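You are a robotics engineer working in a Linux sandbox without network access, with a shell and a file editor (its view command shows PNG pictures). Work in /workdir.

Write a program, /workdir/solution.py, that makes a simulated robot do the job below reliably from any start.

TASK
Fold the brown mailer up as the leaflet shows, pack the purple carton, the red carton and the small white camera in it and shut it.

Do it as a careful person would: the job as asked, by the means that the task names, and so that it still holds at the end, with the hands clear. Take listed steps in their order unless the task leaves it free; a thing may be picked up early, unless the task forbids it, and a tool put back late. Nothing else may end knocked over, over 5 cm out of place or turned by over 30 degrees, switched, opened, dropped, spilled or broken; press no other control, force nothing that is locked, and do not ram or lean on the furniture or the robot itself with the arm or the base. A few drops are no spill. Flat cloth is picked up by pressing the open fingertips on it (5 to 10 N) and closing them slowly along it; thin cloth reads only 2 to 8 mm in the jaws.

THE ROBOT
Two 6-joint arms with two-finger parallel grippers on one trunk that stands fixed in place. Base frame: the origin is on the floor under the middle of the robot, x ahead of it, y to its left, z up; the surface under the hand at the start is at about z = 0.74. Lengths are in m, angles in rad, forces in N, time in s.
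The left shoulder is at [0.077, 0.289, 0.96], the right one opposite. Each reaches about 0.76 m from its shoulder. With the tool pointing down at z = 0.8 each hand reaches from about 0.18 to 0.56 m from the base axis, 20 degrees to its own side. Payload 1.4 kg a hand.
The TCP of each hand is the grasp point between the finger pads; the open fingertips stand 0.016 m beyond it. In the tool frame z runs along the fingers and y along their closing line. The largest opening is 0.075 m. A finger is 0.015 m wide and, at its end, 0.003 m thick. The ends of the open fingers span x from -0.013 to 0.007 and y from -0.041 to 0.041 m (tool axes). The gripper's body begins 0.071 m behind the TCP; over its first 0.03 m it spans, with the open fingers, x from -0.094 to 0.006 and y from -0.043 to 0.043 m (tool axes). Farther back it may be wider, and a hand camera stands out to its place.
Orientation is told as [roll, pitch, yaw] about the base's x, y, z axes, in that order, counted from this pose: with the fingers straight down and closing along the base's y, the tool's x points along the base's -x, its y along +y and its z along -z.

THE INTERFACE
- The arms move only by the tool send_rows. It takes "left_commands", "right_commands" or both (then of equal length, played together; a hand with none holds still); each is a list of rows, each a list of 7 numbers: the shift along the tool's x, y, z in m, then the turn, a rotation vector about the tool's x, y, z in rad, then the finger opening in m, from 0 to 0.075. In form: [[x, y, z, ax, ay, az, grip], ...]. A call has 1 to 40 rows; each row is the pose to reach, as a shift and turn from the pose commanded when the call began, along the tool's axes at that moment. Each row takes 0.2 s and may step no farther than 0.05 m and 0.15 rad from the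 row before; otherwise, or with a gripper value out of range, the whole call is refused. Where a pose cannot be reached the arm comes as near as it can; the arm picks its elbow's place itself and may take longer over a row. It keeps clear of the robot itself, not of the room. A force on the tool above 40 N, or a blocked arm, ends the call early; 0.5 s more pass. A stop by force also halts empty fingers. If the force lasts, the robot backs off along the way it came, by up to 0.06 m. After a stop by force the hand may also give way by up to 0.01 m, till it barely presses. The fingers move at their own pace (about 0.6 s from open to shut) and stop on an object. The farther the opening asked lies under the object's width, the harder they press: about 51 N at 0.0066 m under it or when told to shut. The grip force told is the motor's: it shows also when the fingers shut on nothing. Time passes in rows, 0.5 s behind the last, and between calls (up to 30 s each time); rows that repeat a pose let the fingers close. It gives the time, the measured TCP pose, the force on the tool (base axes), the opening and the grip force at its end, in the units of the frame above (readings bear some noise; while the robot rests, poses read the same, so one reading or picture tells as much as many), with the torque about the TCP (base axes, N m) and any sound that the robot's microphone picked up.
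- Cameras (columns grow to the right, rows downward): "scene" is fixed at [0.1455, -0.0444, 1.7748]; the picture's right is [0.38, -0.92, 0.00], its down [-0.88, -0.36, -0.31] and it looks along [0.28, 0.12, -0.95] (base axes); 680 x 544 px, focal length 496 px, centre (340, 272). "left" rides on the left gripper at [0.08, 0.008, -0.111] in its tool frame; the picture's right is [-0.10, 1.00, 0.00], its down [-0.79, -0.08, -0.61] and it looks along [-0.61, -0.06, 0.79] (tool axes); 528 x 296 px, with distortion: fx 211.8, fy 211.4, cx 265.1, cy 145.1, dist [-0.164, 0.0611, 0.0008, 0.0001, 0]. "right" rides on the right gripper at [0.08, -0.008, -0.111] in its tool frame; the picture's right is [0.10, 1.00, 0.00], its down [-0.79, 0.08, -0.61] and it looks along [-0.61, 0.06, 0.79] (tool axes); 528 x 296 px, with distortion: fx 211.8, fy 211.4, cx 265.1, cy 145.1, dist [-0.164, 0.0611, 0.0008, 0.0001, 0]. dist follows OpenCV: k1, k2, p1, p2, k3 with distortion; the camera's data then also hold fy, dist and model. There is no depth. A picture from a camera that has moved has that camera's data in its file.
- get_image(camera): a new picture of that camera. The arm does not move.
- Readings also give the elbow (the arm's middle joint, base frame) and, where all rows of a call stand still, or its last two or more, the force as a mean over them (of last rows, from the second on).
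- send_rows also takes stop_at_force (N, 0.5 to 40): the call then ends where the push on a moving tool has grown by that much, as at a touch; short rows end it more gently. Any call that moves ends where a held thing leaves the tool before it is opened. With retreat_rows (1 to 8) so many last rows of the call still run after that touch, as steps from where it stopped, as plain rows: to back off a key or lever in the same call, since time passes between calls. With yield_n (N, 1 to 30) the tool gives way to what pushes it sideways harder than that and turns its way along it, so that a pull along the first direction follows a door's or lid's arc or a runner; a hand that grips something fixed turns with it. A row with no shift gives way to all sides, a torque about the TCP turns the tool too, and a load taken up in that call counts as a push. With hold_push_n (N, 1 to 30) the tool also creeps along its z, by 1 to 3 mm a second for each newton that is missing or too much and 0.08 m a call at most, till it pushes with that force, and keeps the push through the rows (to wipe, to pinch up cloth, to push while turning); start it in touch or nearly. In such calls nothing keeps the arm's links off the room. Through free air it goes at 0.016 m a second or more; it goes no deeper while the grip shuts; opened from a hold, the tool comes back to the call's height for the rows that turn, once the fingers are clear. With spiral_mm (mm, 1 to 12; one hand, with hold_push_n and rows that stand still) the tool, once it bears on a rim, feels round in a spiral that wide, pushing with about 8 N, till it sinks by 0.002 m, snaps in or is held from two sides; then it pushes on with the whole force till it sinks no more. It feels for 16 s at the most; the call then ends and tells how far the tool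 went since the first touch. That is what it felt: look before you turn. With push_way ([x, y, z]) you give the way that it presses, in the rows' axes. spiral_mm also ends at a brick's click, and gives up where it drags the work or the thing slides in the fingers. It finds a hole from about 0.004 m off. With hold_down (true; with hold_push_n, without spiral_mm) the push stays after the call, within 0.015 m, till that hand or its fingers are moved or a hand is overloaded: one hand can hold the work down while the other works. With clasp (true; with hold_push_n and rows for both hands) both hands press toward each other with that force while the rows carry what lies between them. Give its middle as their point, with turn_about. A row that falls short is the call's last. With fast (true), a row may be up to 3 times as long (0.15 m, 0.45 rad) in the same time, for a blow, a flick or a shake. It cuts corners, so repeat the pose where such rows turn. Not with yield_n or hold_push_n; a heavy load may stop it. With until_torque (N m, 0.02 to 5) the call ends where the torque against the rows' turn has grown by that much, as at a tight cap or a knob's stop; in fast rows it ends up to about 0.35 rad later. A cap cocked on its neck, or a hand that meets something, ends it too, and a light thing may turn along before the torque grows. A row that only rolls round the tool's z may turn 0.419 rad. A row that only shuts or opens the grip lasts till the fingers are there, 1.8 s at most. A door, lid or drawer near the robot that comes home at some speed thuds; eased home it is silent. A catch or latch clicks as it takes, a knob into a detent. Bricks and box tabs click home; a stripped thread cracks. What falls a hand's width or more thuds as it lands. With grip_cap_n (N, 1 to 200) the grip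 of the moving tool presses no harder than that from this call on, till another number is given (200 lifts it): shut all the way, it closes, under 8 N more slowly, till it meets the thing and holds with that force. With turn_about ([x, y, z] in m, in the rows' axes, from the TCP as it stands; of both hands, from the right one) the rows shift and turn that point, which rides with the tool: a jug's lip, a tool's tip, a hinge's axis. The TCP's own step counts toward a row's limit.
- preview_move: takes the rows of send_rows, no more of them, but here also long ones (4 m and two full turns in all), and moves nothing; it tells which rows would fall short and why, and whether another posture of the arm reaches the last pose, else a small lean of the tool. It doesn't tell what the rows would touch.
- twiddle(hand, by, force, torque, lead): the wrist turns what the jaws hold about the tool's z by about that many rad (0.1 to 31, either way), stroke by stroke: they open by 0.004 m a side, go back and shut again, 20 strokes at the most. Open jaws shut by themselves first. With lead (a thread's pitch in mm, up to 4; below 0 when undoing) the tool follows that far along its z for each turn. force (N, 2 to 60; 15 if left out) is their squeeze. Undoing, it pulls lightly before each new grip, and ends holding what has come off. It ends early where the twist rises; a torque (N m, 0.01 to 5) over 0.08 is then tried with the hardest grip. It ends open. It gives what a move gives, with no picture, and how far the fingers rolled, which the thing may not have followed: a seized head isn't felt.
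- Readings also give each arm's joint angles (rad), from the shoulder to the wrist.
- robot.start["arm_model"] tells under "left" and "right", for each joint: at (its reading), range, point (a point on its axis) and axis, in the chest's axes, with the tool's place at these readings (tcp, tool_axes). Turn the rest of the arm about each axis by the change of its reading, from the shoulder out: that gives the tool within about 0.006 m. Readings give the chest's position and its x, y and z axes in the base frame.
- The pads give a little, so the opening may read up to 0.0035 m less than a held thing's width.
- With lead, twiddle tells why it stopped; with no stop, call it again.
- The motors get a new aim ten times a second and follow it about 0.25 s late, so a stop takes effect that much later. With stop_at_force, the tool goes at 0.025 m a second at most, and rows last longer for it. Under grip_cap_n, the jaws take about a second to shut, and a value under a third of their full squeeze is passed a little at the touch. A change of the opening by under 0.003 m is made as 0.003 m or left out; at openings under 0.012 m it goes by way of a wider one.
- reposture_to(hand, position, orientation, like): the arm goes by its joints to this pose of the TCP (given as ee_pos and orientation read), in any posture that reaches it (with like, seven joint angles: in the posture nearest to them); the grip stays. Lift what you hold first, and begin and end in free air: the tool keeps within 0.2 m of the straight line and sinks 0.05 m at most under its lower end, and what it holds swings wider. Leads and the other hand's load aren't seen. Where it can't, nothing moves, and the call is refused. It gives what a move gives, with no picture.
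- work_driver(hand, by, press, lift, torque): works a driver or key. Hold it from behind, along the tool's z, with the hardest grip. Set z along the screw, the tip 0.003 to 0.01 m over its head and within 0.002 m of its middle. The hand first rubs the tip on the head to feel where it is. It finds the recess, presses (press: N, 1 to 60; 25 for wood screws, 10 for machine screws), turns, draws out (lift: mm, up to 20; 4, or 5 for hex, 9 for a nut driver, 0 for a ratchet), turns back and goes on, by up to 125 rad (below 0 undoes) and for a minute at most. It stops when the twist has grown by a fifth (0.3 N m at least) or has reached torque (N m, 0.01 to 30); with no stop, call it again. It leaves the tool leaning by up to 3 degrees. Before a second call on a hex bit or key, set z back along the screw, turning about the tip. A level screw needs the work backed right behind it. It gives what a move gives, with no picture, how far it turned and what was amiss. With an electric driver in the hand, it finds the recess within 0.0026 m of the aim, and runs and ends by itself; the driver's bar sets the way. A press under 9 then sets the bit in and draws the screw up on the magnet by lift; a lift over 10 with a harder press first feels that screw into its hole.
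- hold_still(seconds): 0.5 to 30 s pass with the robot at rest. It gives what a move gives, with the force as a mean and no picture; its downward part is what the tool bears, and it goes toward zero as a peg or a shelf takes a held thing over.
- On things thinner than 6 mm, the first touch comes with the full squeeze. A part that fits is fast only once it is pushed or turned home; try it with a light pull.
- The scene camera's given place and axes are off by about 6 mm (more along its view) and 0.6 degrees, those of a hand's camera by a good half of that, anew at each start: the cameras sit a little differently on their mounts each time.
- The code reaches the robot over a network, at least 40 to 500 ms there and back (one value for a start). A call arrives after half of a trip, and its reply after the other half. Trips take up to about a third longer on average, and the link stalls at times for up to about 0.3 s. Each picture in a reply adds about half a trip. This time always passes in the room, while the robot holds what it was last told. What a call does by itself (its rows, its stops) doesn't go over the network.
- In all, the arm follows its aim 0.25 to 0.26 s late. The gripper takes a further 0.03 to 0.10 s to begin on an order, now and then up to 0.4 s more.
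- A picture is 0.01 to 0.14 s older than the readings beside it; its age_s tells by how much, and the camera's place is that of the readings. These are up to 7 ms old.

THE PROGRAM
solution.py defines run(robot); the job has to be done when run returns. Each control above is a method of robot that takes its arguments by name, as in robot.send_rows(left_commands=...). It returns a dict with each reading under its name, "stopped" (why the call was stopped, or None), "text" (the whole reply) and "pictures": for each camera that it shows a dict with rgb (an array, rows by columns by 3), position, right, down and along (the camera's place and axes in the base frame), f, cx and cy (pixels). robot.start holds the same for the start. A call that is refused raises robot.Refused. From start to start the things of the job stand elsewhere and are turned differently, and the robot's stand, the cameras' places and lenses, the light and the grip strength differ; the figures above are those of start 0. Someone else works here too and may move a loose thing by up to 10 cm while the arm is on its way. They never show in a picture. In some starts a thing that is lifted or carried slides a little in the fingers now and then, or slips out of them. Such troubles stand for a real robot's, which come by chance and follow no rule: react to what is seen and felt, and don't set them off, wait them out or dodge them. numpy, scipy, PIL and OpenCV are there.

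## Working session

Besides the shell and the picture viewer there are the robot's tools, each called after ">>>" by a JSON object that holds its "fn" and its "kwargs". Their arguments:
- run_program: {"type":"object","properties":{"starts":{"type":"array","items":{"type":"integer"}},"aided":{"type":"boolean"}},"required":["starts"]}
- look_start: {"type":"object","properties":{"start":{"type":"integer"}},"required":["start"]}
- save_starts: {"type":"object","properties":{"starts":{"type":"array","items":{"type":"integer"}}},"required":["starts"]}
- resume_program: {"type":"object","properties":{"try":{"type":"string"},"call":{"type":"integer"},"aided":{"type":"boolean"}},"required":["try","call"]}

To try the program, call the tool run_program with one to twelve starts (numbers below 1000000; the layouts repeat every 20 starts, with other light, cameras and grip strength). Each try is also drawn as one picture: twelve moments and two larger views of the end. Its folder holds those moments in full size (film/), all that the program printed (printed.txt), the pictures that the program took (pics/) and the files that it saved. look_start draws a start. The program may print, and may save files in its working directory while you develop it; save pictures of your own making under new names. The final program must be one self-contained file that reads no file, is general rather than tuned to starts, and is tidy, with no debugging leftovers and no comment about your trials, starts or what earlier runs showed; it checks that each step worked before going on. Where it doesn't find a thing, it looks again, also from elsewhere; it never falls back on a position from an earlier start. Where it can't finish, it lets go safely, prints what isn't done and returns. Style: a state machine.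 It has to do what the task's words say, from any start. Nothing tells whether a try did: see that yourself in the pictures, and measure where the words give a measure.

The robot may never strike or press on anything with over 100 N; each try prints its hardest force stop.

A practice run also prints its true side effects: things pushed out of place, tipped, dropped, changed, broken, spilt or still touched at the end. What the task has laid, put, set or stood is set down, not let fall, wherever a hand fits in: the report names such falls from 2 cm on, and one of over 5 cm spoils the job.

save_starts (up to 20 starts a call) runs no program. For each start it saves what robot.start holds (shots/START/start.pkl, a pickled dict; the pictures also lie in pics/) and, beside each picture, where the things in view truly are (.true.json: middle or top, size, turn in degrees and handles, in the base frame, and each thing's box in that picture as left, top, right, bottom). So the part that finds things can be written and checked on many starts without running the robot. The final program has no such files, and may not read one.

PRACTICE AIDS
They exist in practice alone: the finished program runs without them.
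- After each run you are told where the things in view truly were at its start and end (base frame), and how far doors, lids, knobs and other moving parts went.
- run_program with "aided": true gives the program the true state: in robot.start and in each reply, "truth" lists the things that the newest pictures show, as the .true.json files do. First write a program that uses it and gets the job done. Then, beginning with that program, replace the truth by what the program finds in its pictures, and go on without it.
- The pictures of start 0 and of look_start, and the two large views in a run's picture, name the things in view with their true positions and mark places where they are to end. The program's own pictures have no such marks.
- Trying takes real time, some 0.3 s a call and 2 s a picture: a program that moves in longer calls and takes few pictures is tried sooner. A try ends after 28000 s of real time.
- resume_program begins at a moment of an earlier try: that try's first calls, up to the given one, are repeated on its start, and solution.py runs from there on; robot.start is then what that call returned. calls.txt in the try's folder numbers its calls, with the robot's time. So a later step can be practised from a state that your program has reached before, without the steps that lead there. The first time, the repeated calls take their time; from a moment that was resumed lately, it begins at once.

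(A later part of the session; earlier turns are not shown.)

```bash
cd /workdir; cat src/d_calib.py src/e_cell.py src/f_steps.py
```

```text
# ---------------------------------------------------------------- pictures

class View:
    """A picture with the place of its camera."""

    def __init__(self, picture, hand=None):
        self.rgb, self.hand = picture["rgb"], hand
        self.focal = np.array([picture["f"], picture.get("fy", picture["f"])])
        self.centre = np.array([picture["cx"], picture["cy"]])
        self.dist = np.array(picture.get("dist", np.zeros(5)))
        u, _, v = np.linalg.svd(np.array([picture["right"], picture["down"], picture["along"]]).T)
        self.given = pose(picture["position"], u @ v)
        if hand:
            self.joints, self.width = hand.joints + hand.bend(hand.joints, hand.heading), hand.width
            self.seat = inverse(hand.chain.forward(hand.joints)) @ self.given
        self.place = self.expected()
        logs = np.log(cv2.GaussianBlur(self.rgb.astype(np.float32), (0, 0), 0.8) + 4)
        self.light = logs.mean(axis=2)
        self.warmth = logs @ np.float32([1, -1.5, 0.5])     # higher on card than on the table, in light and shade
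        self.free = ~self.own_gripper()

    def expected(self):
        if not self.hand:
            return self.given
        return self.hand.chain.forward(self.joints + self.hand.offset) @ self.seat @ nudge(self.hand.mount)

    def project(self, points, place=None):
        local = carry(inverse(self.place if place is None else place), points)
        depth = np.maximum(local[..., 2], 1e-3)
        x, y = local[..., 0] / depth, local[..., 1] / depth
        k1, k2, p1, p2, _ = self.dist
        r2 = np.minimum(x * x + y * y, 9.0)
        scale = 1 + k1 * r2 + k2 * r2 * r2
        flat = np.stack([x * scale + 2 * p1 * x * y + p2 * (r2 + 2 * x * x),
                         y * scale + p1 * (r2 + 2 * y * y) + 2 * p2 * x * y], axis=-1)
        return np.clip(flat * self.focal + self.centre, -5000, 5000)

    def shows(self, pixels):
        """Which of these pixels are in the picture and not on the camera's own gripper."""
        seen = np.all((pixels > 6) & (pixels < np.array(self.free.shape[::-1]) - 6), axis=-1)
        seen[seen] = self.free[pixels[seen, 1].astype(int), pixels[seen, 0].astype(int)]
        return seen

    def own_gripper(self):
        """Mask of the pixels that the camera's own gripper covers."""
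        mask = np.zeros(self.rgb.shape[:2], np.uint8)
        if self.hand:
            for sign in (1, -1):
                finger = np.array([(7, 0, 16), (7, 3, 16), (-8, 0, 16), (7, 0, -70), (7, 27, -60), (-94, 0, -60),
                                   (-94, 25, -60), (7, 27, -75)]) * MM
                pixels = self.project((finger + [0, self.width / 2, 0]) * [1, sign, 1], self.seat @ nudge(self.hand.mount))
                cv2.fillConvexPoly(mask, cv2.convexHull(pixels.astype(np.int32)), 1)
            mask[222:, 130:400] = 1
            mask = cv2.dilate(mask, np.ones((17, 17), np.uint8))
        return mask > 0


def blank_rim():
    """Points along the rim of the flat blank, and their outward directions."""
    outlines = [(outline / MM).astype(np.float32) for *_, outline in PANELS.values()]
    points, normals = [], []
    for outline in outlines:
        for a, b in zip(outline, np.roll(outline, -1, axis=0)):
            count = max(1, int(np.linalg.norm(b - a) / 4))
            normal = unit([b[1] - a[1], a[0] - b[0]])
            for point in a + (b - a) * ((np.arange(count) + 0.5) / count)[:, None]:
                if all(cv2.pointPolygonTest(other, tuple(point + normal * out), False) < 0
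                       for other in outlines for out in (2, 5, 8)):
                    points.append([*point, CARD])
                    normals.append([*normal, 0])
    return np.array(points) * MM, np.array(normals)


RIM, RIM_OUT = blank_rim()
STEP_KERNEL = np.r_[np.linspace(0.4, 1, 8), 0, -np.linspace(1, 0.4, 8)] / 5.6


def find_steps(image, pixels, normals, radius, highest):
    """Offset along each normal, and height, of the best downward step in an image."""
    along = np.arange(-radius - 4, radius + 4.01, 0.5)
    tangents = normals[:, ::-1] * [-1, 1]
    profile = 0
    for aside in (-2, 0, 2):
        line = (pixels + aside * tangents)[:, None] + normals[:, None] * along[:, None]
        profile = profile + map_coordinates(image, [line[..., 1], line[..., 0]], order=1, mode="nearest") / 3
    steps = np.lib.stride_tricks.sliding_window_view(profile, len(STEP_KERNEL), axis=1) @ STEP_KERNEL
    steps[steps > highest] = 0
    along = along[8:-8]
    best = (steps * np.exp(-(along / radius) ** 2 / 2)).argmax(axis=1)
    height = steps[np.arange(len(best)), best]
    weight = np.maximum(steps - 0.7 * height[:, None], 0) * (np.abs(along - along[best][:, None]) < 2.1)
    return (weight * along).sum(axis=1) / (weight.sum(axis=1) + 1e-9), height


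def search_blank(view):
    """Rough pose of the flat blank as this picture has it, and the share of its rim that shows there."""
    cell, reach = 0.004, 4
    xs, ys = np.arange(-0.1, 0.95, cell), np.arange(-0.6, 0.7, cell)
    ground = np.stack([*np.meshgrid(xs, ys, indexing="ij"), np.full((len(xs), len(ys)), TABLE)], axis=-1)
    pixels = view.project(ground).astype(np.float32)
    warmth = cv2.GaussianBlur(cv2.remap(view.warmth, pixels[..., 0], pixels[..., 1], cv2.INTER_LINEAR), (0, 0), 1)
    seen = view.shows(pixels)
    steps = []
    for angle in np.arange(16) * np.pi / 8:
        shift = np.round(np.array([np.cos(angle), np.sin(angle)]) * reach).astype(int)
        step = np.roll(warmth, shift, (0, 1)) - np.roll(warmth, -shift, (0, 1))
        valid = np.roll(seen, shift, (0, 1)) & np.roll(seen, -shift, (0, 1))
        steps.append(np.where(valid, np.where(step < 0.17, np.clip(step / 0.06, -0.5, 1), 0) - 0.2, 0).astype(np.float32))
    rows, columns = slice(65, 175), slice(90, 230)      # where the mailer's middle may lie
    best = (-1, None)
    for yaw in np.radians(np.arange(-45, 46, 3)):
        cells = np.round(RIM[::2] @ rot_z(yaw).T / cell).astype(int)
        ways = np.round((np.arctan2(RIM_OUT[::2, 1], RIM_OUT[::2, 0]) + yaw) * 8 / np.pi).astype(int) % 16
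        score = sum(steps[way][rows.start + i:rows.stop + i, columns.start + j:columns.stop + j]
                    for (i, j, _), way in zip(cells, ways)) / len(cells)
        i, j = np.unravel_index(score.argmax(), score.shape)
        if score[i, j] > best[0]:
            best = (score[i, j], on_table(xs[rows][i], ys[columns][j], yaw))
    return best[::-1]


def fit_to_blank(view, blank):
    """The camera's place in the frame of the flat blank, how sure that is, and the number of rim points that agree."""
    start = inverse(blank) @ view.place
    change = np.zeros(6)
    for radius in (14, 14, 10, 7, 5, 4, 3, 3):
        place = start @ nudge(change)
        pixels = view.project(RIM, place)
        tangents = view.project(RIM + np.cross(RIM_OUT, [0, 0, MM]), place) - pixels
        normals = tangents[:, ::-1] * [1, -1] / (np.linalg.norm(tangents, axis=1)[:, None] + 1e-9)
        normals *= np.sign(((view.project(RIM + RIM_OUT * MM, place) - pixels) * normals).sum(axis=1))[:, None]
        seen = view.shows(pixels)
        offsets, heights = find_steps(view.warmth, pixels, normals, radius, 0.16)
        seen &= heights > 0.03
        slopes = np.stack([((view.project(RIM, start @ nudge(change + d * 1e-4)) - pixels) * normals).sum(axis=1) / 1e-4
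                           for d in np.eye(6)], axis=1)
        prior = np.diag(1 / np.repeat([0.01, 0.05], 3) ** 2) * radius ** 2 / 4
        weights = seen * 1.0
        for _ in range(6):
            knowledge = slopes.T @ (weights[:, None] * slopes)
            step = np.linalg.solve(knowledge + prior, slopes.T @ (weights * offsets) - prior @ change)
            misses = offsets - slopes @ step
            weights = seen / (1 + (4 * misses / radius) ** 2)
        change += step
    spread = np.linalg.inv(knowledge / 9 + prior * 0.01)
    return start @ nudge(change), spread, int((seen & (np.abs(misses) < 1)).sum())


FINGERTIP = np.array([6, 0.7, 16]) * MM       # the corner that stands highest in the hand's picture


def find_fingertips(views):
    """Pixels of the two fingertips, which stay dark in all of a hand's pictures."""
    view = views[0]
    bright = np.max([cv2.GaussianBlur(v.rgb[..., 0].astype(np.float32), (0, 0), 0.6) for v in views], axis=0)
    found = []
    for sign in (1, -1):
        point = (FINGERTIP + [0, view.width / 2, 0]) * [1, sign, 1]
        left, top = np.round(view.project(point, view.seat)).astype(int) - 20
        patch = cv2.resize(bright[top:top + 52, left:left + 40], None, fx=4, fy=4, interpolation=cv2.INTER_CUBIC)
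        dark = np.percentile(patch[-40:], 15)
        rows = np.percentile(patch[:80], 30)
        _, labels = cv2.connectedComponents((patch < 0.55 * dark + 0.45 * rows).astype(np.uint8))
        counts = np.bincount(labels[-8:].ravel(), minlength=2)
        ys, xs = np.nonzero(labels == 1 + counts[1:].argmax())
        if len(ys) > 500 and ys.min() > 4:
            apex = np.array([xs[ys < ys.min() + 6].mean(), ys.min()])
            found.append((point, (apex + 0.5) / 4 - 0.5 + [left, top]))
    return found


def calibrate(hands, sightings, blank):
    """Fit joint offsets, camera mounts and the blank's pose to the sightings of the blank. Returns that pose."""
    tips = {hand: find_fingertips([view for view, *_ in sightings if view.hand is hand]) for hand in hands}
    seats = {view.hand: view for view, *_ in sightings}
    weights = [np.linalg.inv(np.linalg.cholesky(spread + np.diag(np.repeat([0.001, 0.002], 3) ** 2)))
               for _, _, spread in sightings]
    usual = np.r_[[0.1, 0.1, 0.3], np.tile(np.repeat([0.03, 0.03, 0.003, 0.006], 3), len(hands))]

    def apply(values):
        for hand, part in zip(hands, values[3:].reshape(-1, 12)):
            hand.offset, hand.mount = part[:6], part[6:]
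        return blank @ nudge([values[0], values[1], 0, 0, 0, values[2]])

    def misses(scaled):
        base = apply(scaled * usual)
        result = [scaled]
        result += [weight @ gap(view.expected(), base @ place) for (view, place, _), weight in zip(sightings, weights)]
        result += [(pixel - seats[hand].project(point, seats[hand].seat @ nudge(hand.mount))) / 0.7
                   for hand in hands for point, pixel in tips[hand]]
        return np.concatenate(result)

    return apply(least_squares(misses, np.zeros(len(usual)), loss="soft_l1", f_scale=2, ftol=1e-4).x * usual)


# ---------------------------------------------------------------- the work place

def tool_axes(sign, ahead, inward, yaw):
    """Fingers turned by yaw about the vertical, then tilted to point ahead and inward; mirrored if sign is -1."""
    return rot(np.array([-sign * inward, -ahead, 0]) * DEG) @ rot_z(sign * yaw * DEG) @ DOWN


def stance(frame, sign, tip, angles, opening=0.0, finger=0, push=(0, 0, 0)):
    """A way point in a frame, told for the left side in mm and degrees.

    tip is the middle between the fingertips, or with finger = 1 or -1 the end of that finger's pad.
    """
    axes = tool_axes(sign, *angles)
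    point = np.array([tip[0], sign * tip[1], tip[2]]) - axes @ [0, sign * finger * opening / 2, 16]
    return frame @ pose(point * MM, axes), opening * MM, frame[:3, :3] @ (np.array(push, float) * [1, sign, 1])


ROOM = on_table(0, 0, 0)
SURVEY = [((20, 130, 150), (0, 0, 0)), ((100, 140, 50), (0, 20, -70)), ((100, 140, 50), (0, 42, -70)),
          ((40, 120, 70), (11, 4, 45)), ((-10, 110, 90), (13, 15, -20))]


class Cell:
    """The robot, the mailer and what is known of them."""

    def __init__(self, robot):
        self.arms = Arms(robot)
        self.left, self.right = self.arms.hands["left"], self.arms.hands["right"]
        self.both = (self.left, self.right)
        self.box = None
        self.angles = {}

    def survey(self):
        """Find the flat blank and calibrate the hands on it."""
        for hand in self.both:
            self.arms.anchor(hand)
        self.arms.move({hand: [stance(ROOM, hand.sign, (330, 130, 200), (0, 0, 0), 75)] for hand in self.both})
        sightings, frame = [], None
        for tip, angles in [(None, None)] + SURVEY:
            if tip:
                self.arms.move({hand: [stance(frame, hand.sign, tip, angles, 75)] for hand in self.both})
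            views = [self.arms.look(hand.side) for hand in self.both]
            for view in views:
                guess = self.box if self.box is not None else search_blank(view)[0]
                place, spread, count = fit_to_blank(view, guess)
                if count > 90:
                    sightings.append((view, place, spread))
            if self.box is None:
                self.box = search_blank(views[0])[0]
            self.box = calibrate(self.both, sightings, self.box)
            if frame is None:
                frame = on_table(0.33, np.clip(self.box[1, 3], -0.03, 0.08), 0)
        self.sightings = sightings

    def go(self, ways, speed=0.2, frame=None, **options):
        """Move hands along way points: tuples of stance()'s arguments, each told for the hand's own side."""
        frame = self.box if frame is None else frame
        paths = {hand: [stance(frame, hand.sign, *point) for point in points] for hand, points in ways.items()}
        return self.arms.move(paths, speed, **options)

    def note(self, tag):
        pass


# ---------------------------------------------------------------- folding

VF, SIDE, VH, TH, LEFT = 50, 12, 5, 30, 1
PRESS = 18      # N with which one hand holds the mailer down


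def swing(angle, along, off):
    """Point on a flap folded by angle, as (distance outward from its crease, height); off is towards its outer face."""
    c, s = np.cos(angle * DEG), np.sin(angle * DEG)
    return along * c + off * s, CARD / 2 + along * s - off * c


def resistance(angle, length):
    """Torque in N mm that folds a crease of this length, in mm, to an angle."""
    return 1.3 * length * min(angle + 10, 0.44 * angle + 24) * DEG


class Folder(Cell):
    def pin(self, hand, u, v, angles):
        """Hold the mailer's bottom down with the closed fingers."""
        self.go({hand: [((u, v, 100), angles), ((u, v, 14), angles)]})
        self.go({hand: [((u, v, 3), angles), ((u, v, 3), angles, 0, 0, (0, 0, -PRESS))]}, 0.06)
        self.pinned = (hand, u, v, angles)

    def unpin(self, *then):
        hand, u, v, angles = self.pinned
        self.go({hand: [((u, v, 3), angles), ((u, v, 25), angles), *then]})

    def fold_front(self):
        hand, other = self.both if self.box[1, 3] > 0 else self.both[::-1]
        v, level = VF, (4, SIDE, -90)
        self.go({hand: [((-110, v + 60, 90), level, 60, -1), ((-136, v + 10, 25), level, 60, -1)]})
        self.pin(other, 50, VH, (0, TH, -90))
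        self.go({hand: [((-138, v, 12), level, 60, -1)]})
        self.go({hand: [((-138, v, 2), level, 60, -1, (0, 0, -2)), ((-132, v, 2), level, 60, -1, (5, 0, -2))]}, 0.04)
        self.go({hand: [((-131, v, 12), level, 60, -1, (5, 0, 0)), ((-125, v, 30), level, 60, -1, (4, 0, 1))]}, 0.12)
        self.note("lift")
        self.go({hand: [((-138, v, 33), level, 60, -1), ((-139, v, 5), level, 60, -1)]}, 0.1)
        self.note("off")

        def arc(angle, squeeze, load=1):
            c, s = np.cos(angle * DEG), np.sin(angle * DEG)
            blend = np.clip((angle - 40) / 50, 0, 1)
            out, up = (1 - blend) * (np.array(swing(angle, 70.5, 1.3)) - [0, 10]) + blend * np.array(swing(angle, 58, 1.3))
            force = load * resistance(angle, 200) / 60
            share = min(1, angle / 110)
            return ((-61.5 - out, v, up + 2), (4 + 24 * share, SIDE + (30 - SIDE) * min(1, 1.5 * share), -90), 60 - 38 * share, -1,
                    (force * s + squeeze * c, 0, force * c - squeeze * s))

        self.go({hand: [arc(angle, 2) for angle in (12, 25, 40, 55, 70, 85, 100, 112, 125)]}, 0.07)
        self.note("125*")
        self.go({hand: [arc(140, 1), arc(155, 1), arc(170, 0)]}, 0.07)
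        self.note("170*")
        self.go({hand: [arc(angle, 0, 0) for angle in (150, 130, 110, 90)] + [((-85, v, 70), (20, 25, -90), 30, -1), ((-85, v + 60, 110), (15, 20, -90), 30, -1)]}, 0.12)
        self.unpin(((60, 110, 60), (0, 25, -90)), ((50, 120, 110), (0, 25, -90)))
        self.note("rest*")
```

```bash
cd /workdir; cat dev/dbg.py dev/e10.py dev/mk.sh; cat dev/rep.py
```

```text
# ---------------------------------------------------------------- development only
import builtins, pickle, time
np.set_printoptions(precision=4, suppress=True, linewidth=200)
_LOG = open('out.txt', 'w')
def print(*a): builtins.print(*a, file=_LOG, flush=True)
def tool(az, tilt, yaw):
    return rot(np.array([np.sin(az * DEG), -np.cos(az * DEG), 0]) * tilt * DEG) @ rot_z(yaw * DEG) @ DOWN
VIEWS = ((170, 25), (90, 10)); QUIET = False
class Dev(Folder):
    def __init__(s, robot):
        super().__init__(robot); s.robot = robot; s.tr = {}; s.rep = type(robot).__name__ == 'Rep'; s.tbox = None
    def begin(s):
        if s.rep: s.box = s.robot.base()
        else:
            s.survey(); s.truth('left', 'right'); s.tbox = s.truebox(); s.box0 = s.box
    def truebox(s):
        m = s.tr['brown mailer']; yaw = (m['yaw'] + 90) * DEG
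        return on_table(*m['centre'][:2], yaw)
    def refresh(s):
        if s.rep: B = s.robot.base(); s.box = on_table(B[0, 3], B[1, 3], rotvec(B[:3, :3])[2])
        else: s.box = s.box0 @ inverse(s.tbox) @ s.truebox()
    def truth(s, *cams, tag='', views=()):
        if s.rep:
            print(tag, s.robot.report())
            if views: s.robot.snap(*views, tag=tag)
            s.tr = {k: dict(now=v) for k, v in s.robot.angles().items()}; return s.tr
        seen = {}
        for c in cams or ('scene', 'left', 'right'):
            r = s.robot.get_image(camera=c)
            for t in r.get('truth') or []: seen[t['name'].replace('brown mailer ', '')] = t
        sh = lambda n: n.replace('left ', 'l').replace('right ', 'r').replace('front ear', 'FE').replace('back ear', 'BE')
        m = seen.get('brown mailer', {})
        if tag or s.changed(seen): print(tag, '   box', m.get('centre'), m.get('yaw'), m.get('tilt'), ' '.join('%s=%.0f' % (sh(k), t['now']) for k, t in seen.items() if abs(t.get('now', 0) - s.tr.get(k, {}).get('now', 0)) >= 1))
        s.tr.update(seen); return s.tr
    def note(s, tag):
        if s.rep and QUIET and tag[:4] != 'rest': return
        s.truth(tag=tag, views=VIEWS if '*' in tag else ())
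    def go(s, ways, speed=0.2, frame=None, say=False, **opts):
        st = super().go(ways, speed, frame, **opts); r = s.arms.reply; f = s.box if frame is None else frame
        extra = {k: v for k, v in r.items() if not (k.startswith(('left_', 'right_', 'chest', 'left joints', 'right joints')) or k in ('text', 't', 'truth', 'pictures', 'stopped', 'stops so far'))}
        if st or extra: print('   **', st, extra)
        for h, v in ways.items():
            w = (*v[-1], 0, 0); sg = h.sign
            p = carry(inverse(f) @ h.pose, np.array([0, sg * w[3] * h.width / 2, .016])) * 1000 * [1, sg, 1]
            if say or np.linalg.norm(p - w[0]) > 8: print('  %.0f' % r['t'], h.side[0], 'cmd', np.round(w[0]), 'err', np.round(p - w[0], 1), 'F', np.round(f[:3, :3].T @ h.force * [1, sg, 1], 1), 'w %.1f' % (h.width * 1000))
        return st
    def dump(s, *names):
        B = inverse(s.truebox())
        for n in names:
            t = s.tr[n]; print('     ', n, np.round(carry(B, t['centre']) * 1000, 1), {k: v for k, v in t.items() if k not in ('name', 'box', 'centre')})
    def changed(s, seen): return any(abs(t.get('now', 0) - s.tr.get(k, {}).get('now', 0)) >= 1 for k, t in seen.items())
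    def tip(s, h, finger=0): return np.round(carry(inverse(s.box) @ h.pose, [0, h.sign * finger * h.width / 2, .016]) * 1000 * [1, h.sign, 1], 1)
    def live(s):
        if s.rep: return s.robot.report()
        sh = lambda n: n.replace('brown mailer ', '').replace('left ', 'l').replace('right ', 'r').replace('front ear', 'FE').replace('back ear', 'BE').replace(' wall', '')
        T = s.arms.reply.get('truth') or []; m = [t for t in T if t['name'] == 'brown mailer']
        for t in T: s.tr[t['name'].replace('brown mailer ', '')] = t
        return ' '.join('%s=%.0f' % (sh(t['name']), t['now']) for t in T if abs(t.get('now', 0)) >= 1) + ''.join(' box %s %s t%s' % (t['centre'], t['yaw'], t['tilt']) for t in m)
    def mv(s, h, pts, speed=.1, tag='', **o):
        st = Cell.go(s, {h: pts}, speed, **o); w = (*pts[-1], 0, 0)
        print(tag, np.round(w[0]), 'err', np.round(s.tip(h, w[3]) - w[0], 1), 'F', h.force * [1, h.sign, 1], 'w%.0f' % (h.width * 1000), s.live(), (st or '')[:90], *[v for k, v in s.arms.reply.items() if 'sound' in k or 'heard' in k]); return st
def run(robot):
    c=Dev(robot); c.begin(); c.go({c.left:[((0,150,150),(0,20,-60),60)],c.right:[((0,150,150),(0,20,-60),60)]})
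    h,other=c.both; u=-80
    E=(0,7,0)
    c.go({h:[((u,165,60),E,50,1)]})
    c.pin(other, 0, 20, (0, 30, -90)); c.truth('left','right')
    for k in range(3):
        c.go({h:[((u,164,12),E,50,1)]},.1); c.go({h:[((u,164,-3-2*k),E,50,1)]},.04)
        Cell.go(c,{h:[((u,132,-3-2*k),E,50,1)]},.03)
        c.mv(h,[((u,130,12),E,50,1),((u,126,32),E,50,1)],.12)
        c.go({h:[((u,150,45),E,50,1),((u,168,40),E,50,1)]},.2); c.truth('left')
        if c.tr['left front ear']['now']>4: break
    P=(5,6,0)
    c.mv(h,[((u,164,4),E,50,1)]+[((u,99.7+56*np.cos(a*DEG)-3,56*np.sin(a*DEG)-min(a*.5,12)+2),E,50,1) for a in (8,20,35,50,65,80)],.06)
    c.mv(h,[((-95,103,35),(3,6,0),30,1),((-114,104,16),P,20,1)],.06)
    def arc(a,f=0,w=0):
        out,up=swing(a,52,-15)
        return ((-61.5-out,99.7,up),(5-a,6,0),w,0,(f*np.sin(a*DEG),0,f*np.cos(a*DEG)))
    c.mv(h,[arc(0,0,12),arc(0)],.03,'pinch',rest=3)
    for a in (5,10,15,20,25,30,35): c.mv(h,[arc(a)],.05,a)
    c.truth('left','right','scene')
    c.mv(h,[arc(15)],.05,'down'); c.mv(h,[arc(15,0,40)],.03,'open',rest=2)
    L=(6,5,-90); v=70
    c.mv(h,[((-100,120,90),E,60),((-140,120,90),L,60,-1),((-142,v,70),L,60,-1),((-142,v,5),L,60,-1)],.15,'rest'); c.truth('left')
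    def arc(angle,f,sq=0):
        co,s=np.cos(angle*DEG),np.sin(angle*DEG); out,up=np.array(swing(angle,70.5,1.3))-[0,min(14,angle*.9)]
        return ((-61.5-out,v,up+2),(10+angle/6,8+angle/4,-90),60-angle/3,-1,(f*s+sq*co,0,f*co-sq*s))
    if c.tr.get('front wall',c.tr.get('front'))['now']>3:
      c.mv(h,[arc(10,0)],.05)
      for top in (25,45,70,90):
        c.mv(h,[arc(a,0,2) for a in range(15,top+1,5)],.07,top)
        c.mv(h,[arc(a,0,0) for a in range(top,9,-10)]+[((-140,v,5),L,60,-1)],.07,'rest')
    c.unpin()
#!/bin/bash
cd /workdir; cat src/[a-y]_*.py dev/dbg.py $(for e in "$@"; do echo dev/$e.py; done) > solution.py; python3 -m py_compile solution.py
"""Own physics replica with a mock of the robot's interface (no pictures)."""
import sys, os, pickle, mujoco, numpy as np, cv2
from scipy.spatial import ConvexHull
G = {}
for f in ('a_base', 'c_model'): exec(open(f'/workdir/src/{f}.py').read(), G)
globals().update({k: v for k, v in G.items() if not k.startswith('__')})
ST = pickle.load(open('/workdir/shots/0/start.pkl', 'rb'))
KP = np.array([80, 80, 80, 10, 10, 10.]); FR = np.array([0.005, 0.014, 0.010, 0.008, 0.008, 0.009])
def S(a): return ' '.join('%.5f' % x for x in np.ravel(a))
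def quat(R): return Rotation.from_matrix(R).as_quat()[[3, 0, 1, 2]]
def boxpts(x, y, z): return np.array([[a, b, c] for a in x for b in y for c in z], float)
def cyl(c, ax, r, h):
    ax = unit(ax); a = unit(np.cross(ax, [.3, .5, .8])); b = np.cross(ax, a)
    return np.array([np.array(c) + s * h * ax + r * (np.cos(t) * a + np.sin(t) * b) for s in (1, -1) for t in np.arange(10) * np.pi / 5])
def fsec(z, x0): t = 3 + (16 - z) * 22 / 84; return [(6.5 if z < 10 else 5.5, 0, z), (6.5 if z < 10 else 5.5, t, z), (x0, 0, z), (x0, min(t, 3 + (16 - z) * .12), z)]
FING = [np.array(fsec(16, -5) + fsec(0, -12)), np.array(fsec(0, -12) + fsec(-8, -27) + fsec(-38, -55) + fsec(-58, -94) + fsec(-68, -94))]
BODY = {'rail': boxpts((-94, 6), (-43, 43), (-85, -70)), 'cyl': cyl((-44, 0, -141), (0, 0, 1), 31, 56), 'cam': boxpts((72, 102), (-20, 20), (-136, -106)), 'brk': boxpts((-14, 80), (-12, 12), (-140, -125))}
from scipy.optimize import nnls
def hulldist(A, B):
    c = A.mean(0); M = np.zeros((5, len(A) + len(B))); M[:3, :len(A)] = (A - c).T; M[:3, len(A):] = (c - B).T; M[3, :len(A)] = 10; M[4, len(A):] = 10
    return nnls(M, np.array([0, 0, 0, 10., 10]), maxiter=500)[1]
class Refused(Exception): pass
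class Rep:
    Refused = Refused
    def __init__(s, box=(.35, .03, 0), angles={}, k=1.3, mu=.45, muc=.4, items=None, earbase=False, yt=-.358, xt=.353):
        s.meshes = {}; s.col = {}; s.ch = {h: Chain(ST['arm_model'][h], np.array([0, 0, .96])) for h in SIDES}
        def geom(name, pts, col, extra=''):
            s.meshes[name] = np.array(pts); s.col[name] = col; return f'<geom name="{name}" type="mesh" mesh="{name}" {extra}/>'
        def panel(n):
            par, pt, ax, o = PANELS[n]; o = o.copy(); c = o.mean(0)
            if n == 'front': o = o[[0, 1, 2, -1]]
            if par: o[:2] += np.cross(ax, [0, 0, 1])[:2] * -.0004
            L = np.linalg.norm(o[1] - o[0]); kk = k * L
            j = '<freejoint name="box"/>' if not par else f'<joint name="{n}" pos="{S(pt)}" axis="{S(ax)}" stiffness="{kk}" frictionloss="{kk * 10 * DEG}" damping="{kk * .02}" armature="1e-4" range="-2.0 3.1" solreffriction=".004 1" solimpfriction=".999 .9999 .001"/>'
            g = geom(n, [[*p, z] for p in o for z in (0, CARD * MM)], (110, 160, 205), f'density="190" friction="{muc}" contype="2" conaffinity="7"')
            return f'<body name="{n}">{j}{g}' + ''.join(panel(m) for m in PANELS if PANELS[m][0] == n) + '</body>'
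        def arm(h):
            ch = s.ch[h]; x = ''; T = ch.tool; P = ch.points; A = ch.axes; rob = 'contype="4" conaffinity="7" mass="0" friction="1" priority="2"'; c = h[0].upper()
            for i, m in enumerate((.5, 1.2, 1., .45, .4, .7)):
                com = (P[i] + P[i + 1]) / 2 if i < 5 else carry(T, [-.03, 0, -.1])
                x += f'<body name="{h}{i}" gravcomp="1"><inertial pos="{S(com)}" mass="{m}" diaginertia="{S([m * .002] * 3)}"/><joint name="{h}{i}" pos="{S(P[i])}" axis="{S(A[i])}" armature="{.03 if i < 3 else .004}" frictionloss="{KP[i] * FR[i]}" solreffriction=".004 1" solimpfriction=".999 .9999 .001"/>'
                if i == 2: x += geom(c + 'fore', cyl((P[2] + P[3]) / 2 + [0, 0, .03], P[3] - P[2], .035, .13), (230, 230, 230), rob)
                if i == 3: x += geom(c + 'j4', cyl(P[3], A[3], .032, .035), (90, 90, 90), rob) + geom(c + 'j5', cyl(P[4] + unit(P[4] - P[5]) * [1, 1, 0] * .03, A[4], .03, .03), (90, 90, 90), rob)
            for n, p in BODY.items(): x += geom(c + n, carry(T, p * MM), (70, 70, 70), rob)
            for sg in (1, -1):
                x += f'<body name="{h}f{sg}" gravcomp="1"><inertial pos="{S(T[:3, 3])}" mass=".05" diaginertia="1e-5 1e-5 1e-5"/><joint name="{h}f{sg}" type="slide" axis="{S(T[:3, 1] * sg)}" range="0 .0375" armature=".3" damping="60"/>'
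                x += ''.join(geom(f'{c}{"tip" if i == 0 else "fin"}{"+" if sg * SIDES[h] > 0 else "-"}', carry(T, p * [1, sg, 1] * MM), (60, 60, 60) if i else (40, 40, 120), rob) for i, p in enumerate(FING)) + '</body>'
            return x + '</body>' * 6
        st = 'contype="1" conaffinity="6"'
        w = f'<geom name="table" type="plane" size="2 2 .1" pos="0 0 .74" friction="{mu}" priority="1" {st}/>' + geom('shelf', boxpts((-.075, .17), (-.44, .44), (.8, .855)), (120, 120, 120), st)
        w += geom('shirts', boxpts((xt - .115, xt + .115), (yt - .095, yt + .095), (.74, .782)), (60, 60, 200), st) + geom('bottles', boxpts((xt + .127, xt + .215), (yt - .043, yt + .103), (.74, .824)), (90, 160, 90), st)
        w += geom('tray', boxpts((xt - .123, xt + .123), (yt + .677, yt + .94), (.74, .775)), (40, 80, 120), st) + geom('teal', boxpts((xt - .06, xt + .08), (yt + .72, yt + .9), (.74, .84)), (130, 130, 20), st)
        w += geom('leaflet', np.array([[xt + a, yt + b, c] for a, c in ((.28, .74), (.43, .995), (.43, .74)) for b in (.51, .94)]), (220, 220, 220), st)
        for n, (p, sz) in (items or {}).items():
            w += f'<body name="{n}" pos="{S([p[0], p[1], TABLE + sz[2] / 2])}" euler="0 0 {p[2]}"><freejoint/>' + geom(n, boxpts(*[(-a / 2, a / 2) for a in sz]), (160, 60, 160), 'contype="2" conaffinity="7" mass=".04" friction=".5"') + '</body>'
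        w += panel('base') + arm('left') + arm('right')
        act = ''.join(f'<position joint="{h}{i}" kp="{KP[i]}" kv="{KP[i] * .07}"/>' for h in SIDES for i in range(6)) + ''.join(f'<position joint="{h}f1" kp="15000" forcerange="-100 100"/>' for h in SIDES)
        eq = ''.join(f'<joint joint1="{h}f1" joint2="{h}f-1" solref=".004 1" solimp=".99 .999 .001"/>' for h in SIDES)
        ex = ''.join(f'<exclude body1="{h}{a}" body2="{h}{b}"/>' for h in SIDES for a, b in [(2, 5), (3, 5), ('f1', 'f-1'), (3, 'f1'), (3, 'f-1')])
        ex += ''.join(f'<exclude body1="base" body2="{h} {e} ear"/>' for h in SIDES for e in ('front', 'back') if not earbase)
        ex += ''.join(f'<exclude body1="{h} outer" body2="{h} inner"/>' for h in SIDES)
        ms = ''.join(f'<mesh name="{n}" vertex="{S(p)}"/>' for n, p in s.meshes.items())
        s.m = m = mujoco.MjModel.from_xml_string(f'<mujoco><compiler angle="radian"/><option timestep=".002" integrator="implicitfast" cone="elliptic" impratio="10"/><default><geom solref=".005 1" solimp=".98 .995 .0005"/></default><asset>{ms}</asset><worldbody>{w}</worldbody><actuator>{act}</actuator><equality>{eq}</equality><contact>{ex}</contact></mujoco>')
        s.d = d = mujoco.MjData(m); s.names = [n for n in PANELS if n != 'base']; s.qa = np.array([m.joint(n).qposadr[0] for n in s.names])
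        s.ja = {h: np.array([m.joint(f'{h}{i}').qposadr[0] for i in range(6)]) for h in SIDES}
        d.joint('box').qpos = [box[0], box[1], TABLE, *quat(rot_z(box[2] * DEG))]
        a = np.array([angles.get(n, angles.get(n.split(' ', 1)[-1], 0)) for n in s.names]) * DEG; d.qpos[s.qa] = a; m.qpos_spring[s.qa] = a - np.clip(a, -9 * DEG, 9 * DEG)
        s.q = {h: s.ch[h].at.copy() for h in SIDES}; s.cmd = {h: s.ch[h].tool.copy() for h in SIDES}; s.g = {h: .075 for h in SIDES}; s.gn = dict(s.g); s.err = {h: np.eye(4) for h in SIDES}
        for h in SIDES:
            for sg in (1, -1): d.joint(f'{h}f{sg}').qpos = .0375
        s.u = np.zeros(12); s.cons = {}; s.gaps = {}; s.peak = np.zeros((2, len(s.names))); s.latched = set(); s.frames = []; s.hull = {n: ConvexHull(p) for n, p in s.meshes.items()}
        for h in SIDES:
            s.cmd[h] = pose([.27, SIDES[h] * .26, 1.0], DOWN); s.q[h] = s.ch[h].solve(s.cmd[h], s.ch[h].at); d.qpos[s.ja[h]] = s.q[h] - s.ch[h].at
        s.u = np.r_[[d.qpos[s.ja[h]] for h in SIDES]].ravel(); s.run(.1); s.start = dict(s.reply(), arm_model=ST['arm_model']); s.clear()
    def near(s):
        m = s.m
        if not hasattr(s, 'pairs'):
            L, R, T = [[n for n in s.meshes if f(n)] for f in (lambda n: n[0] == 'L', lambda n: n[0] == 'R', lambda n: n in ('shelf', 'shirts', 'bottles', 'tray', 'teal', 'leaflet'))]
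            s.pairs = [(a, b, .025 if any(x[1:] in ('j4', 'j5', 'fore') for x in (a, b)) else .010) for a in L for b in R] + [(a, b, .012) for a in L + R for b in T]
            s.pid = np.array([(m.geom(a).id, m.geom(b).id) for a, b, _ in s.pairs]); s.d2 = mujoco.MjData(m); s.arm = [n for n in L + R if n[1:4] != 'tip']
        s.d2.qpos[:] = s.d.qpos
        for h in SIDES: s.d2.qpos[s.ja[h]] = s.q[h] - s.ch[h].at
        mujoco.mj_kinematics(m, s.d2); a, b = s.pid.T
        for d in (s.d, s.d2):
            P = {}
            for i in np.nonzero(np.linalg.norm(d.geom_xpos[a] - d.geom_xpos[b], axis=1) < m.geom_rbound[a] + m.geom_rbound[b] + .025)[0]:
                x, y, lim = s.pairs[i]
                if d is s.d2 and y[0] != 'R' and y != 'shelf': continue
                for n in (x, y):
                    if n not in P: P[n] = s.pts(n, d); P[n] = (P[n], P[n].min(0), P[n].max(0))
                if max((P[x][1] - P[y][2]).max(), (P[y][1] - P[x][2]).max()) > lim: continue
                g = hulldist(P[x][0], P[y][0]); key = x + '~' + y
                if g < lim: s.gaps[key] = min(s.gaps.get(key, 99), g * 1000)
        for n in s.arm:
            g = s.pts(n)[:, 2].min() - TABLE
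            if g < (.004 if 'fin' in n else .012): s.gaps[n + '~table'] = min(s.gaps.get(n + '~table', 99), g * 1000)
    def pts(s, n, d=None):
        b = (d or s.d).body(s.m.geom(n).bodyid[0]); return s.meshes[n] @ b.xmat.reshape(3, 3).T + b.xpos
    def clear(s): s.cons = {}; s.gaps = {}; s.peak[:] = s.d.qpos[s.qa]
    def run(s, dur, q0=None):
        m, d = s.m, s.d; n = int(round(dur / .02)); q1 = np.r_[[s.q[h] - s.ch[h].at for h in SIDES]].ravel(); f = np.zeros(6)
        for i in range(n):
            s.u += .13 * ((q1 if q0 is None else q0 + (q1 - q0) * (i + 1) / n) - s.u); d.ctrl[:12] = s.u
            for j, h in enumerate(SIDES): s.gn[h] += np.clip(s.g[h] - s.gn[h], -.0025, .0025); d.ctrl[12 + j] = s.gn[h] / 2
            mujoco.mj_step(m, d, 10); a = d.qpos[s.qa]; p = m.qpos_spring[s.qa]
            p = np.clip(p, np.where(a > 25 * DEG, np.maximum(.565 * (a - 25 * DEG), 0), a - 41 * DEG), a + 41 * DEG)
            for h in SIDES:
                ix = [s.names.index(f'{h} {x}') for x in ('outer', 'top', 'inner')]
                if abs(a[ix[0]] / DEG - 90) < 8 and abs(a[ix].sum() / DEG - 270) < 6: s.latched.add(h)
                if h in s.latched: p[ix] = np.pi / 2; m.jnt_stiffness[[m.joint(s.names[k]).id for k in ix]] = 1.5
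            m.qpos_spring[s.qa] = p; s.peak = np.array([np.minimum(s.peak[0], a), np.maximum(s.peak[1], a)])
            if i % 10 == 9: s.near()
            if i % 2 == 0:
                for k in range(d.ncon):
                    g1, g2 = d.contact.geom[k]
                    if g1 == 0 and m.geom_contype[g2] == 2: continue
                    mujoco.mj_contactForce(m, d, k, f)
                    if f[0] > .15: key = '/'.join(sorted((m.geom(g1).name, m.geom(g2).name))); s.cons[key] = max(s.cons.get(key, 0), f[0])
    def reply(s):
        r = dict(stopped=None, t=s.d.time, text='')
        for h in SIDES:
            ch = s.ch[h]; q = s.d.qpos[s.ja[h]] + ch.at; T, J = ch.jacobian(q); F = -np.linalg.solve(J.T, KP * (s.q[h] - q))
            r.update({h + '_ee_pos': T[:3, 3], h + '_orientation': Rotation.from_matrix(T[:3, :3] @ DOWN).as_euler('xyz'), h + '_joint angles': np.insert(q, 2, 0), h + '_ft_force': F[:3], h + '_grip_width': 2 * s.d.joint(h + 'f1').qpos[0]})
        return r
    def send_rows(s, left_commands=None, right_commands=None, **kw):
        rows = {h: r for h, r in (('left', left_commands), ('right', right_commands)) if r}; c0 = dict(s.cmd)
        for i in range(len(next(iter(rows.values())))):
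            q0 = np.r_[[s.q[h] - s.ch[h].at for h in SIDES]].ravel()
            for h, r in rows.items(): s.cmd[h] = c0[h] @ nudge(np.array(r[i][:6])); s.q[h] = s.ch[h].solve(s.cmd[h], s.q[h]); s.g[h] = r[i][6]
            s.run(.2, q0)
        s.run(.6); return s.reply()
    def reposture_to(s, hand, position, orientation):
        s.cmd[hand] = pose(position, Rotation.from_euler('xyz', orientation).as_matrix() @ DOWN); s.q[hand] = s.ch[hand].solve(s.cmd[hand], s.q[hand]); s.run(.4); return s.reply()
    def hold_still(s, seconds): s.run(seconds); return s.reply()
    def base(s): b = s.d.body('base'); return pose(b.xpos, b.xmat.reshape(3, 3))
    def angles(s): return dict(zip(s.names, s.d.qpos[s.qa] / DEG))
    def report(s):
        sh = lambda n: n.replace('left ', 'l').replace('right ', 'r').replace('front ear', 'FE').replace('back ear', 'BE')
        B = s.base(); rv = rotvec(B[:3, :3]) / DEG; a = s.d.qpos[s.qa] / DEG; lo, hi = s.peak / DEG
        t = ' '.join(f'{sh(n)}={x:.0f}' + (f'[{l:.0f}..{u:.0f}]' if max(u - x, x - l) > 4 and (u - x > 4 and x - l > 4 or True) else '') for n, x, l, u in zip(s.names, a, lo, hi) if u - l > 2)
        t = f'    box {B[0, 3] * 1000:.0f} {B[1, 3] * 1000:.0f} z{(B[2, 3] - TABLE) * 1000:.0f} yaw {rv[2]:.0f} | {t} | ' + ' '.join(f'{sh(k)}:{v:.0f}' for k, v in s.cons.items()) + ''.join(f' !{k}={v:.0f}' for k, v in s.gaps.items()) + (f' LATCHED {s.latched}' if s.latched else '')
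        s.clear(); return t
    def draw(s, az, el, size=330, span=.42, at=(0, 0, .08)):
        az, el = az * DEG, el * DEG; f = -np.array([np.cos(el) * np.cos(az), np.cos(el) * np.sin(az), np.sin(el)]); r = unit(np.cross(f, [0, 0, 1.])); dn = np.cross(f, r)
        c = s.base()[:3, 3] * [1, 1, 0] + [0, 0, TABLE] + at; im = np.full((size, size, 3), 245, np.uint8); zb = np.full((size, size), 1e9); X, Y = np.meshgrid(np.arange(size), np.arange(size))
        for n, p in s.meshes.items():
            if n in ('shelf', 'leaflet', 'teal') and el < 60 * DEG: continue
            b = s.d.body(s.m.geom(n).bodyid[0]); R = b.xmat.reshape(3, 3); V = (p @ R.T + b.xpos - c) @ np.array([r, dn, f]).T * size / span + [size / 2, size / 2, 0]
            for tri, eq in zip(s.hull[n].simplices, s.hull[n].equations):
                N = np.array([r, dn, f]) @ R @ eq[:3]
                if N[2] > -1e-3: continue
                mk = np.zeros((size, size), np.uint8); cv2.fillConvexPoly(mk, np.round(V[tri, :2]).astype(np.int32), 1); ys, xs = np.nonzero(mk)
                z = np.clip(V[tri[0], 2] - (N[0] * (xs - V[tri[0], 0]) + N[1] * (ys - V[tri[0], 1])) / N[2], V[tri, 2].min(), V[tri, 2].max()); ok = z < zb[ys, xs]
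                zb[ys[ok], xs[ok]] = z[ok]; im[ys[ok], xs[ok]] = np.clip(np.array(s.col[n]) * (.8 + .45 * N @ [-.45, -.6, -.5]) + 15, 0, 255)
        e = cv2.Laplacian(np.minimum(zb, 600).astype(np.float32), cv2.CV_32F); im[e > 2.5] = 0
        return im
    def snap(s, *views, tag='', **kw):
        for v in views or ((200, 35),): im = s.draw(*v, **kw); cv2.putText(im, tag, (3, 12), 0, .45, (200, 0, 0)); s.frames.append(im)
    def save(s, cols=4):
        if s.frames:
            fr = s.frames + [s.frames[0] * 0] * (-len(s.frames) % cols); cv2.imwrite('/workdir/tmp/a.png', np.vstack([np.hstack(fr[i:i + cols]) for i in range(0, len(fr), cols)]))
def load(*extra):
    import glob
    g = {}; os.chdir('/workdir/tmp')
    for f in sorted(glob.glob('/workdir/src/[a-y]_*.py')) + ['/workdir/dev/dbg.py'] + [f'/workdir/dev/{e}.py' for e in extra]: exec(compile(open(f).read(), f, 'exec'), g)
    g['print'] = print; g['PLAY'][:] = 0; g['Hand'].bend = lambda s, j, h: np.zeros(6); return g
def one(a):
    import io, contextlib, traceback
    i, spec = a; out = io.StringIO()
    with contextlib.redirect_stdout(out):
        g = load(sys.argv[1]); su = dict(g.get('SETUP', {})); b = list(su.get('box', (.355, .03, 0)))
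        for kv in spec.split(','):
            if '=' not in kv: b[1] = float(kv)
            elif kv[:2] == 'x=': b[0] = float(kv[2:])
            elif kv[:4] == 'yaw=': b[2] = float(kv[4:])
            elif kv[0].isupper(): g[kv.split('=')[0]] = eval(kv.split('=')[1])
            else: su[kv.split('=')[0]] = eval(kv.split('=')[1])
        su.update(box=b); su.setdefault('yt', b[1] - .39); r = Rep(**su); print('==', spec)
        try: g['run'](r)
        except g['Trouble'] as e: print('TROUBLE', e, [f.lineno for f in traceback.extract_tb(e.__traceback__) if 'src/f' in f.filename or 'dev/r' in f.filename][1:])
        finally:
            if i == 0: r.save(g.get('COLS', 4))
if __name__ == '__main__':
    with multiprocessing.Pool(2) as p:
        for o in p.imap(one, list(enumerate(sys.argv[2:] or ['0.04']))): print(o, end='')
```

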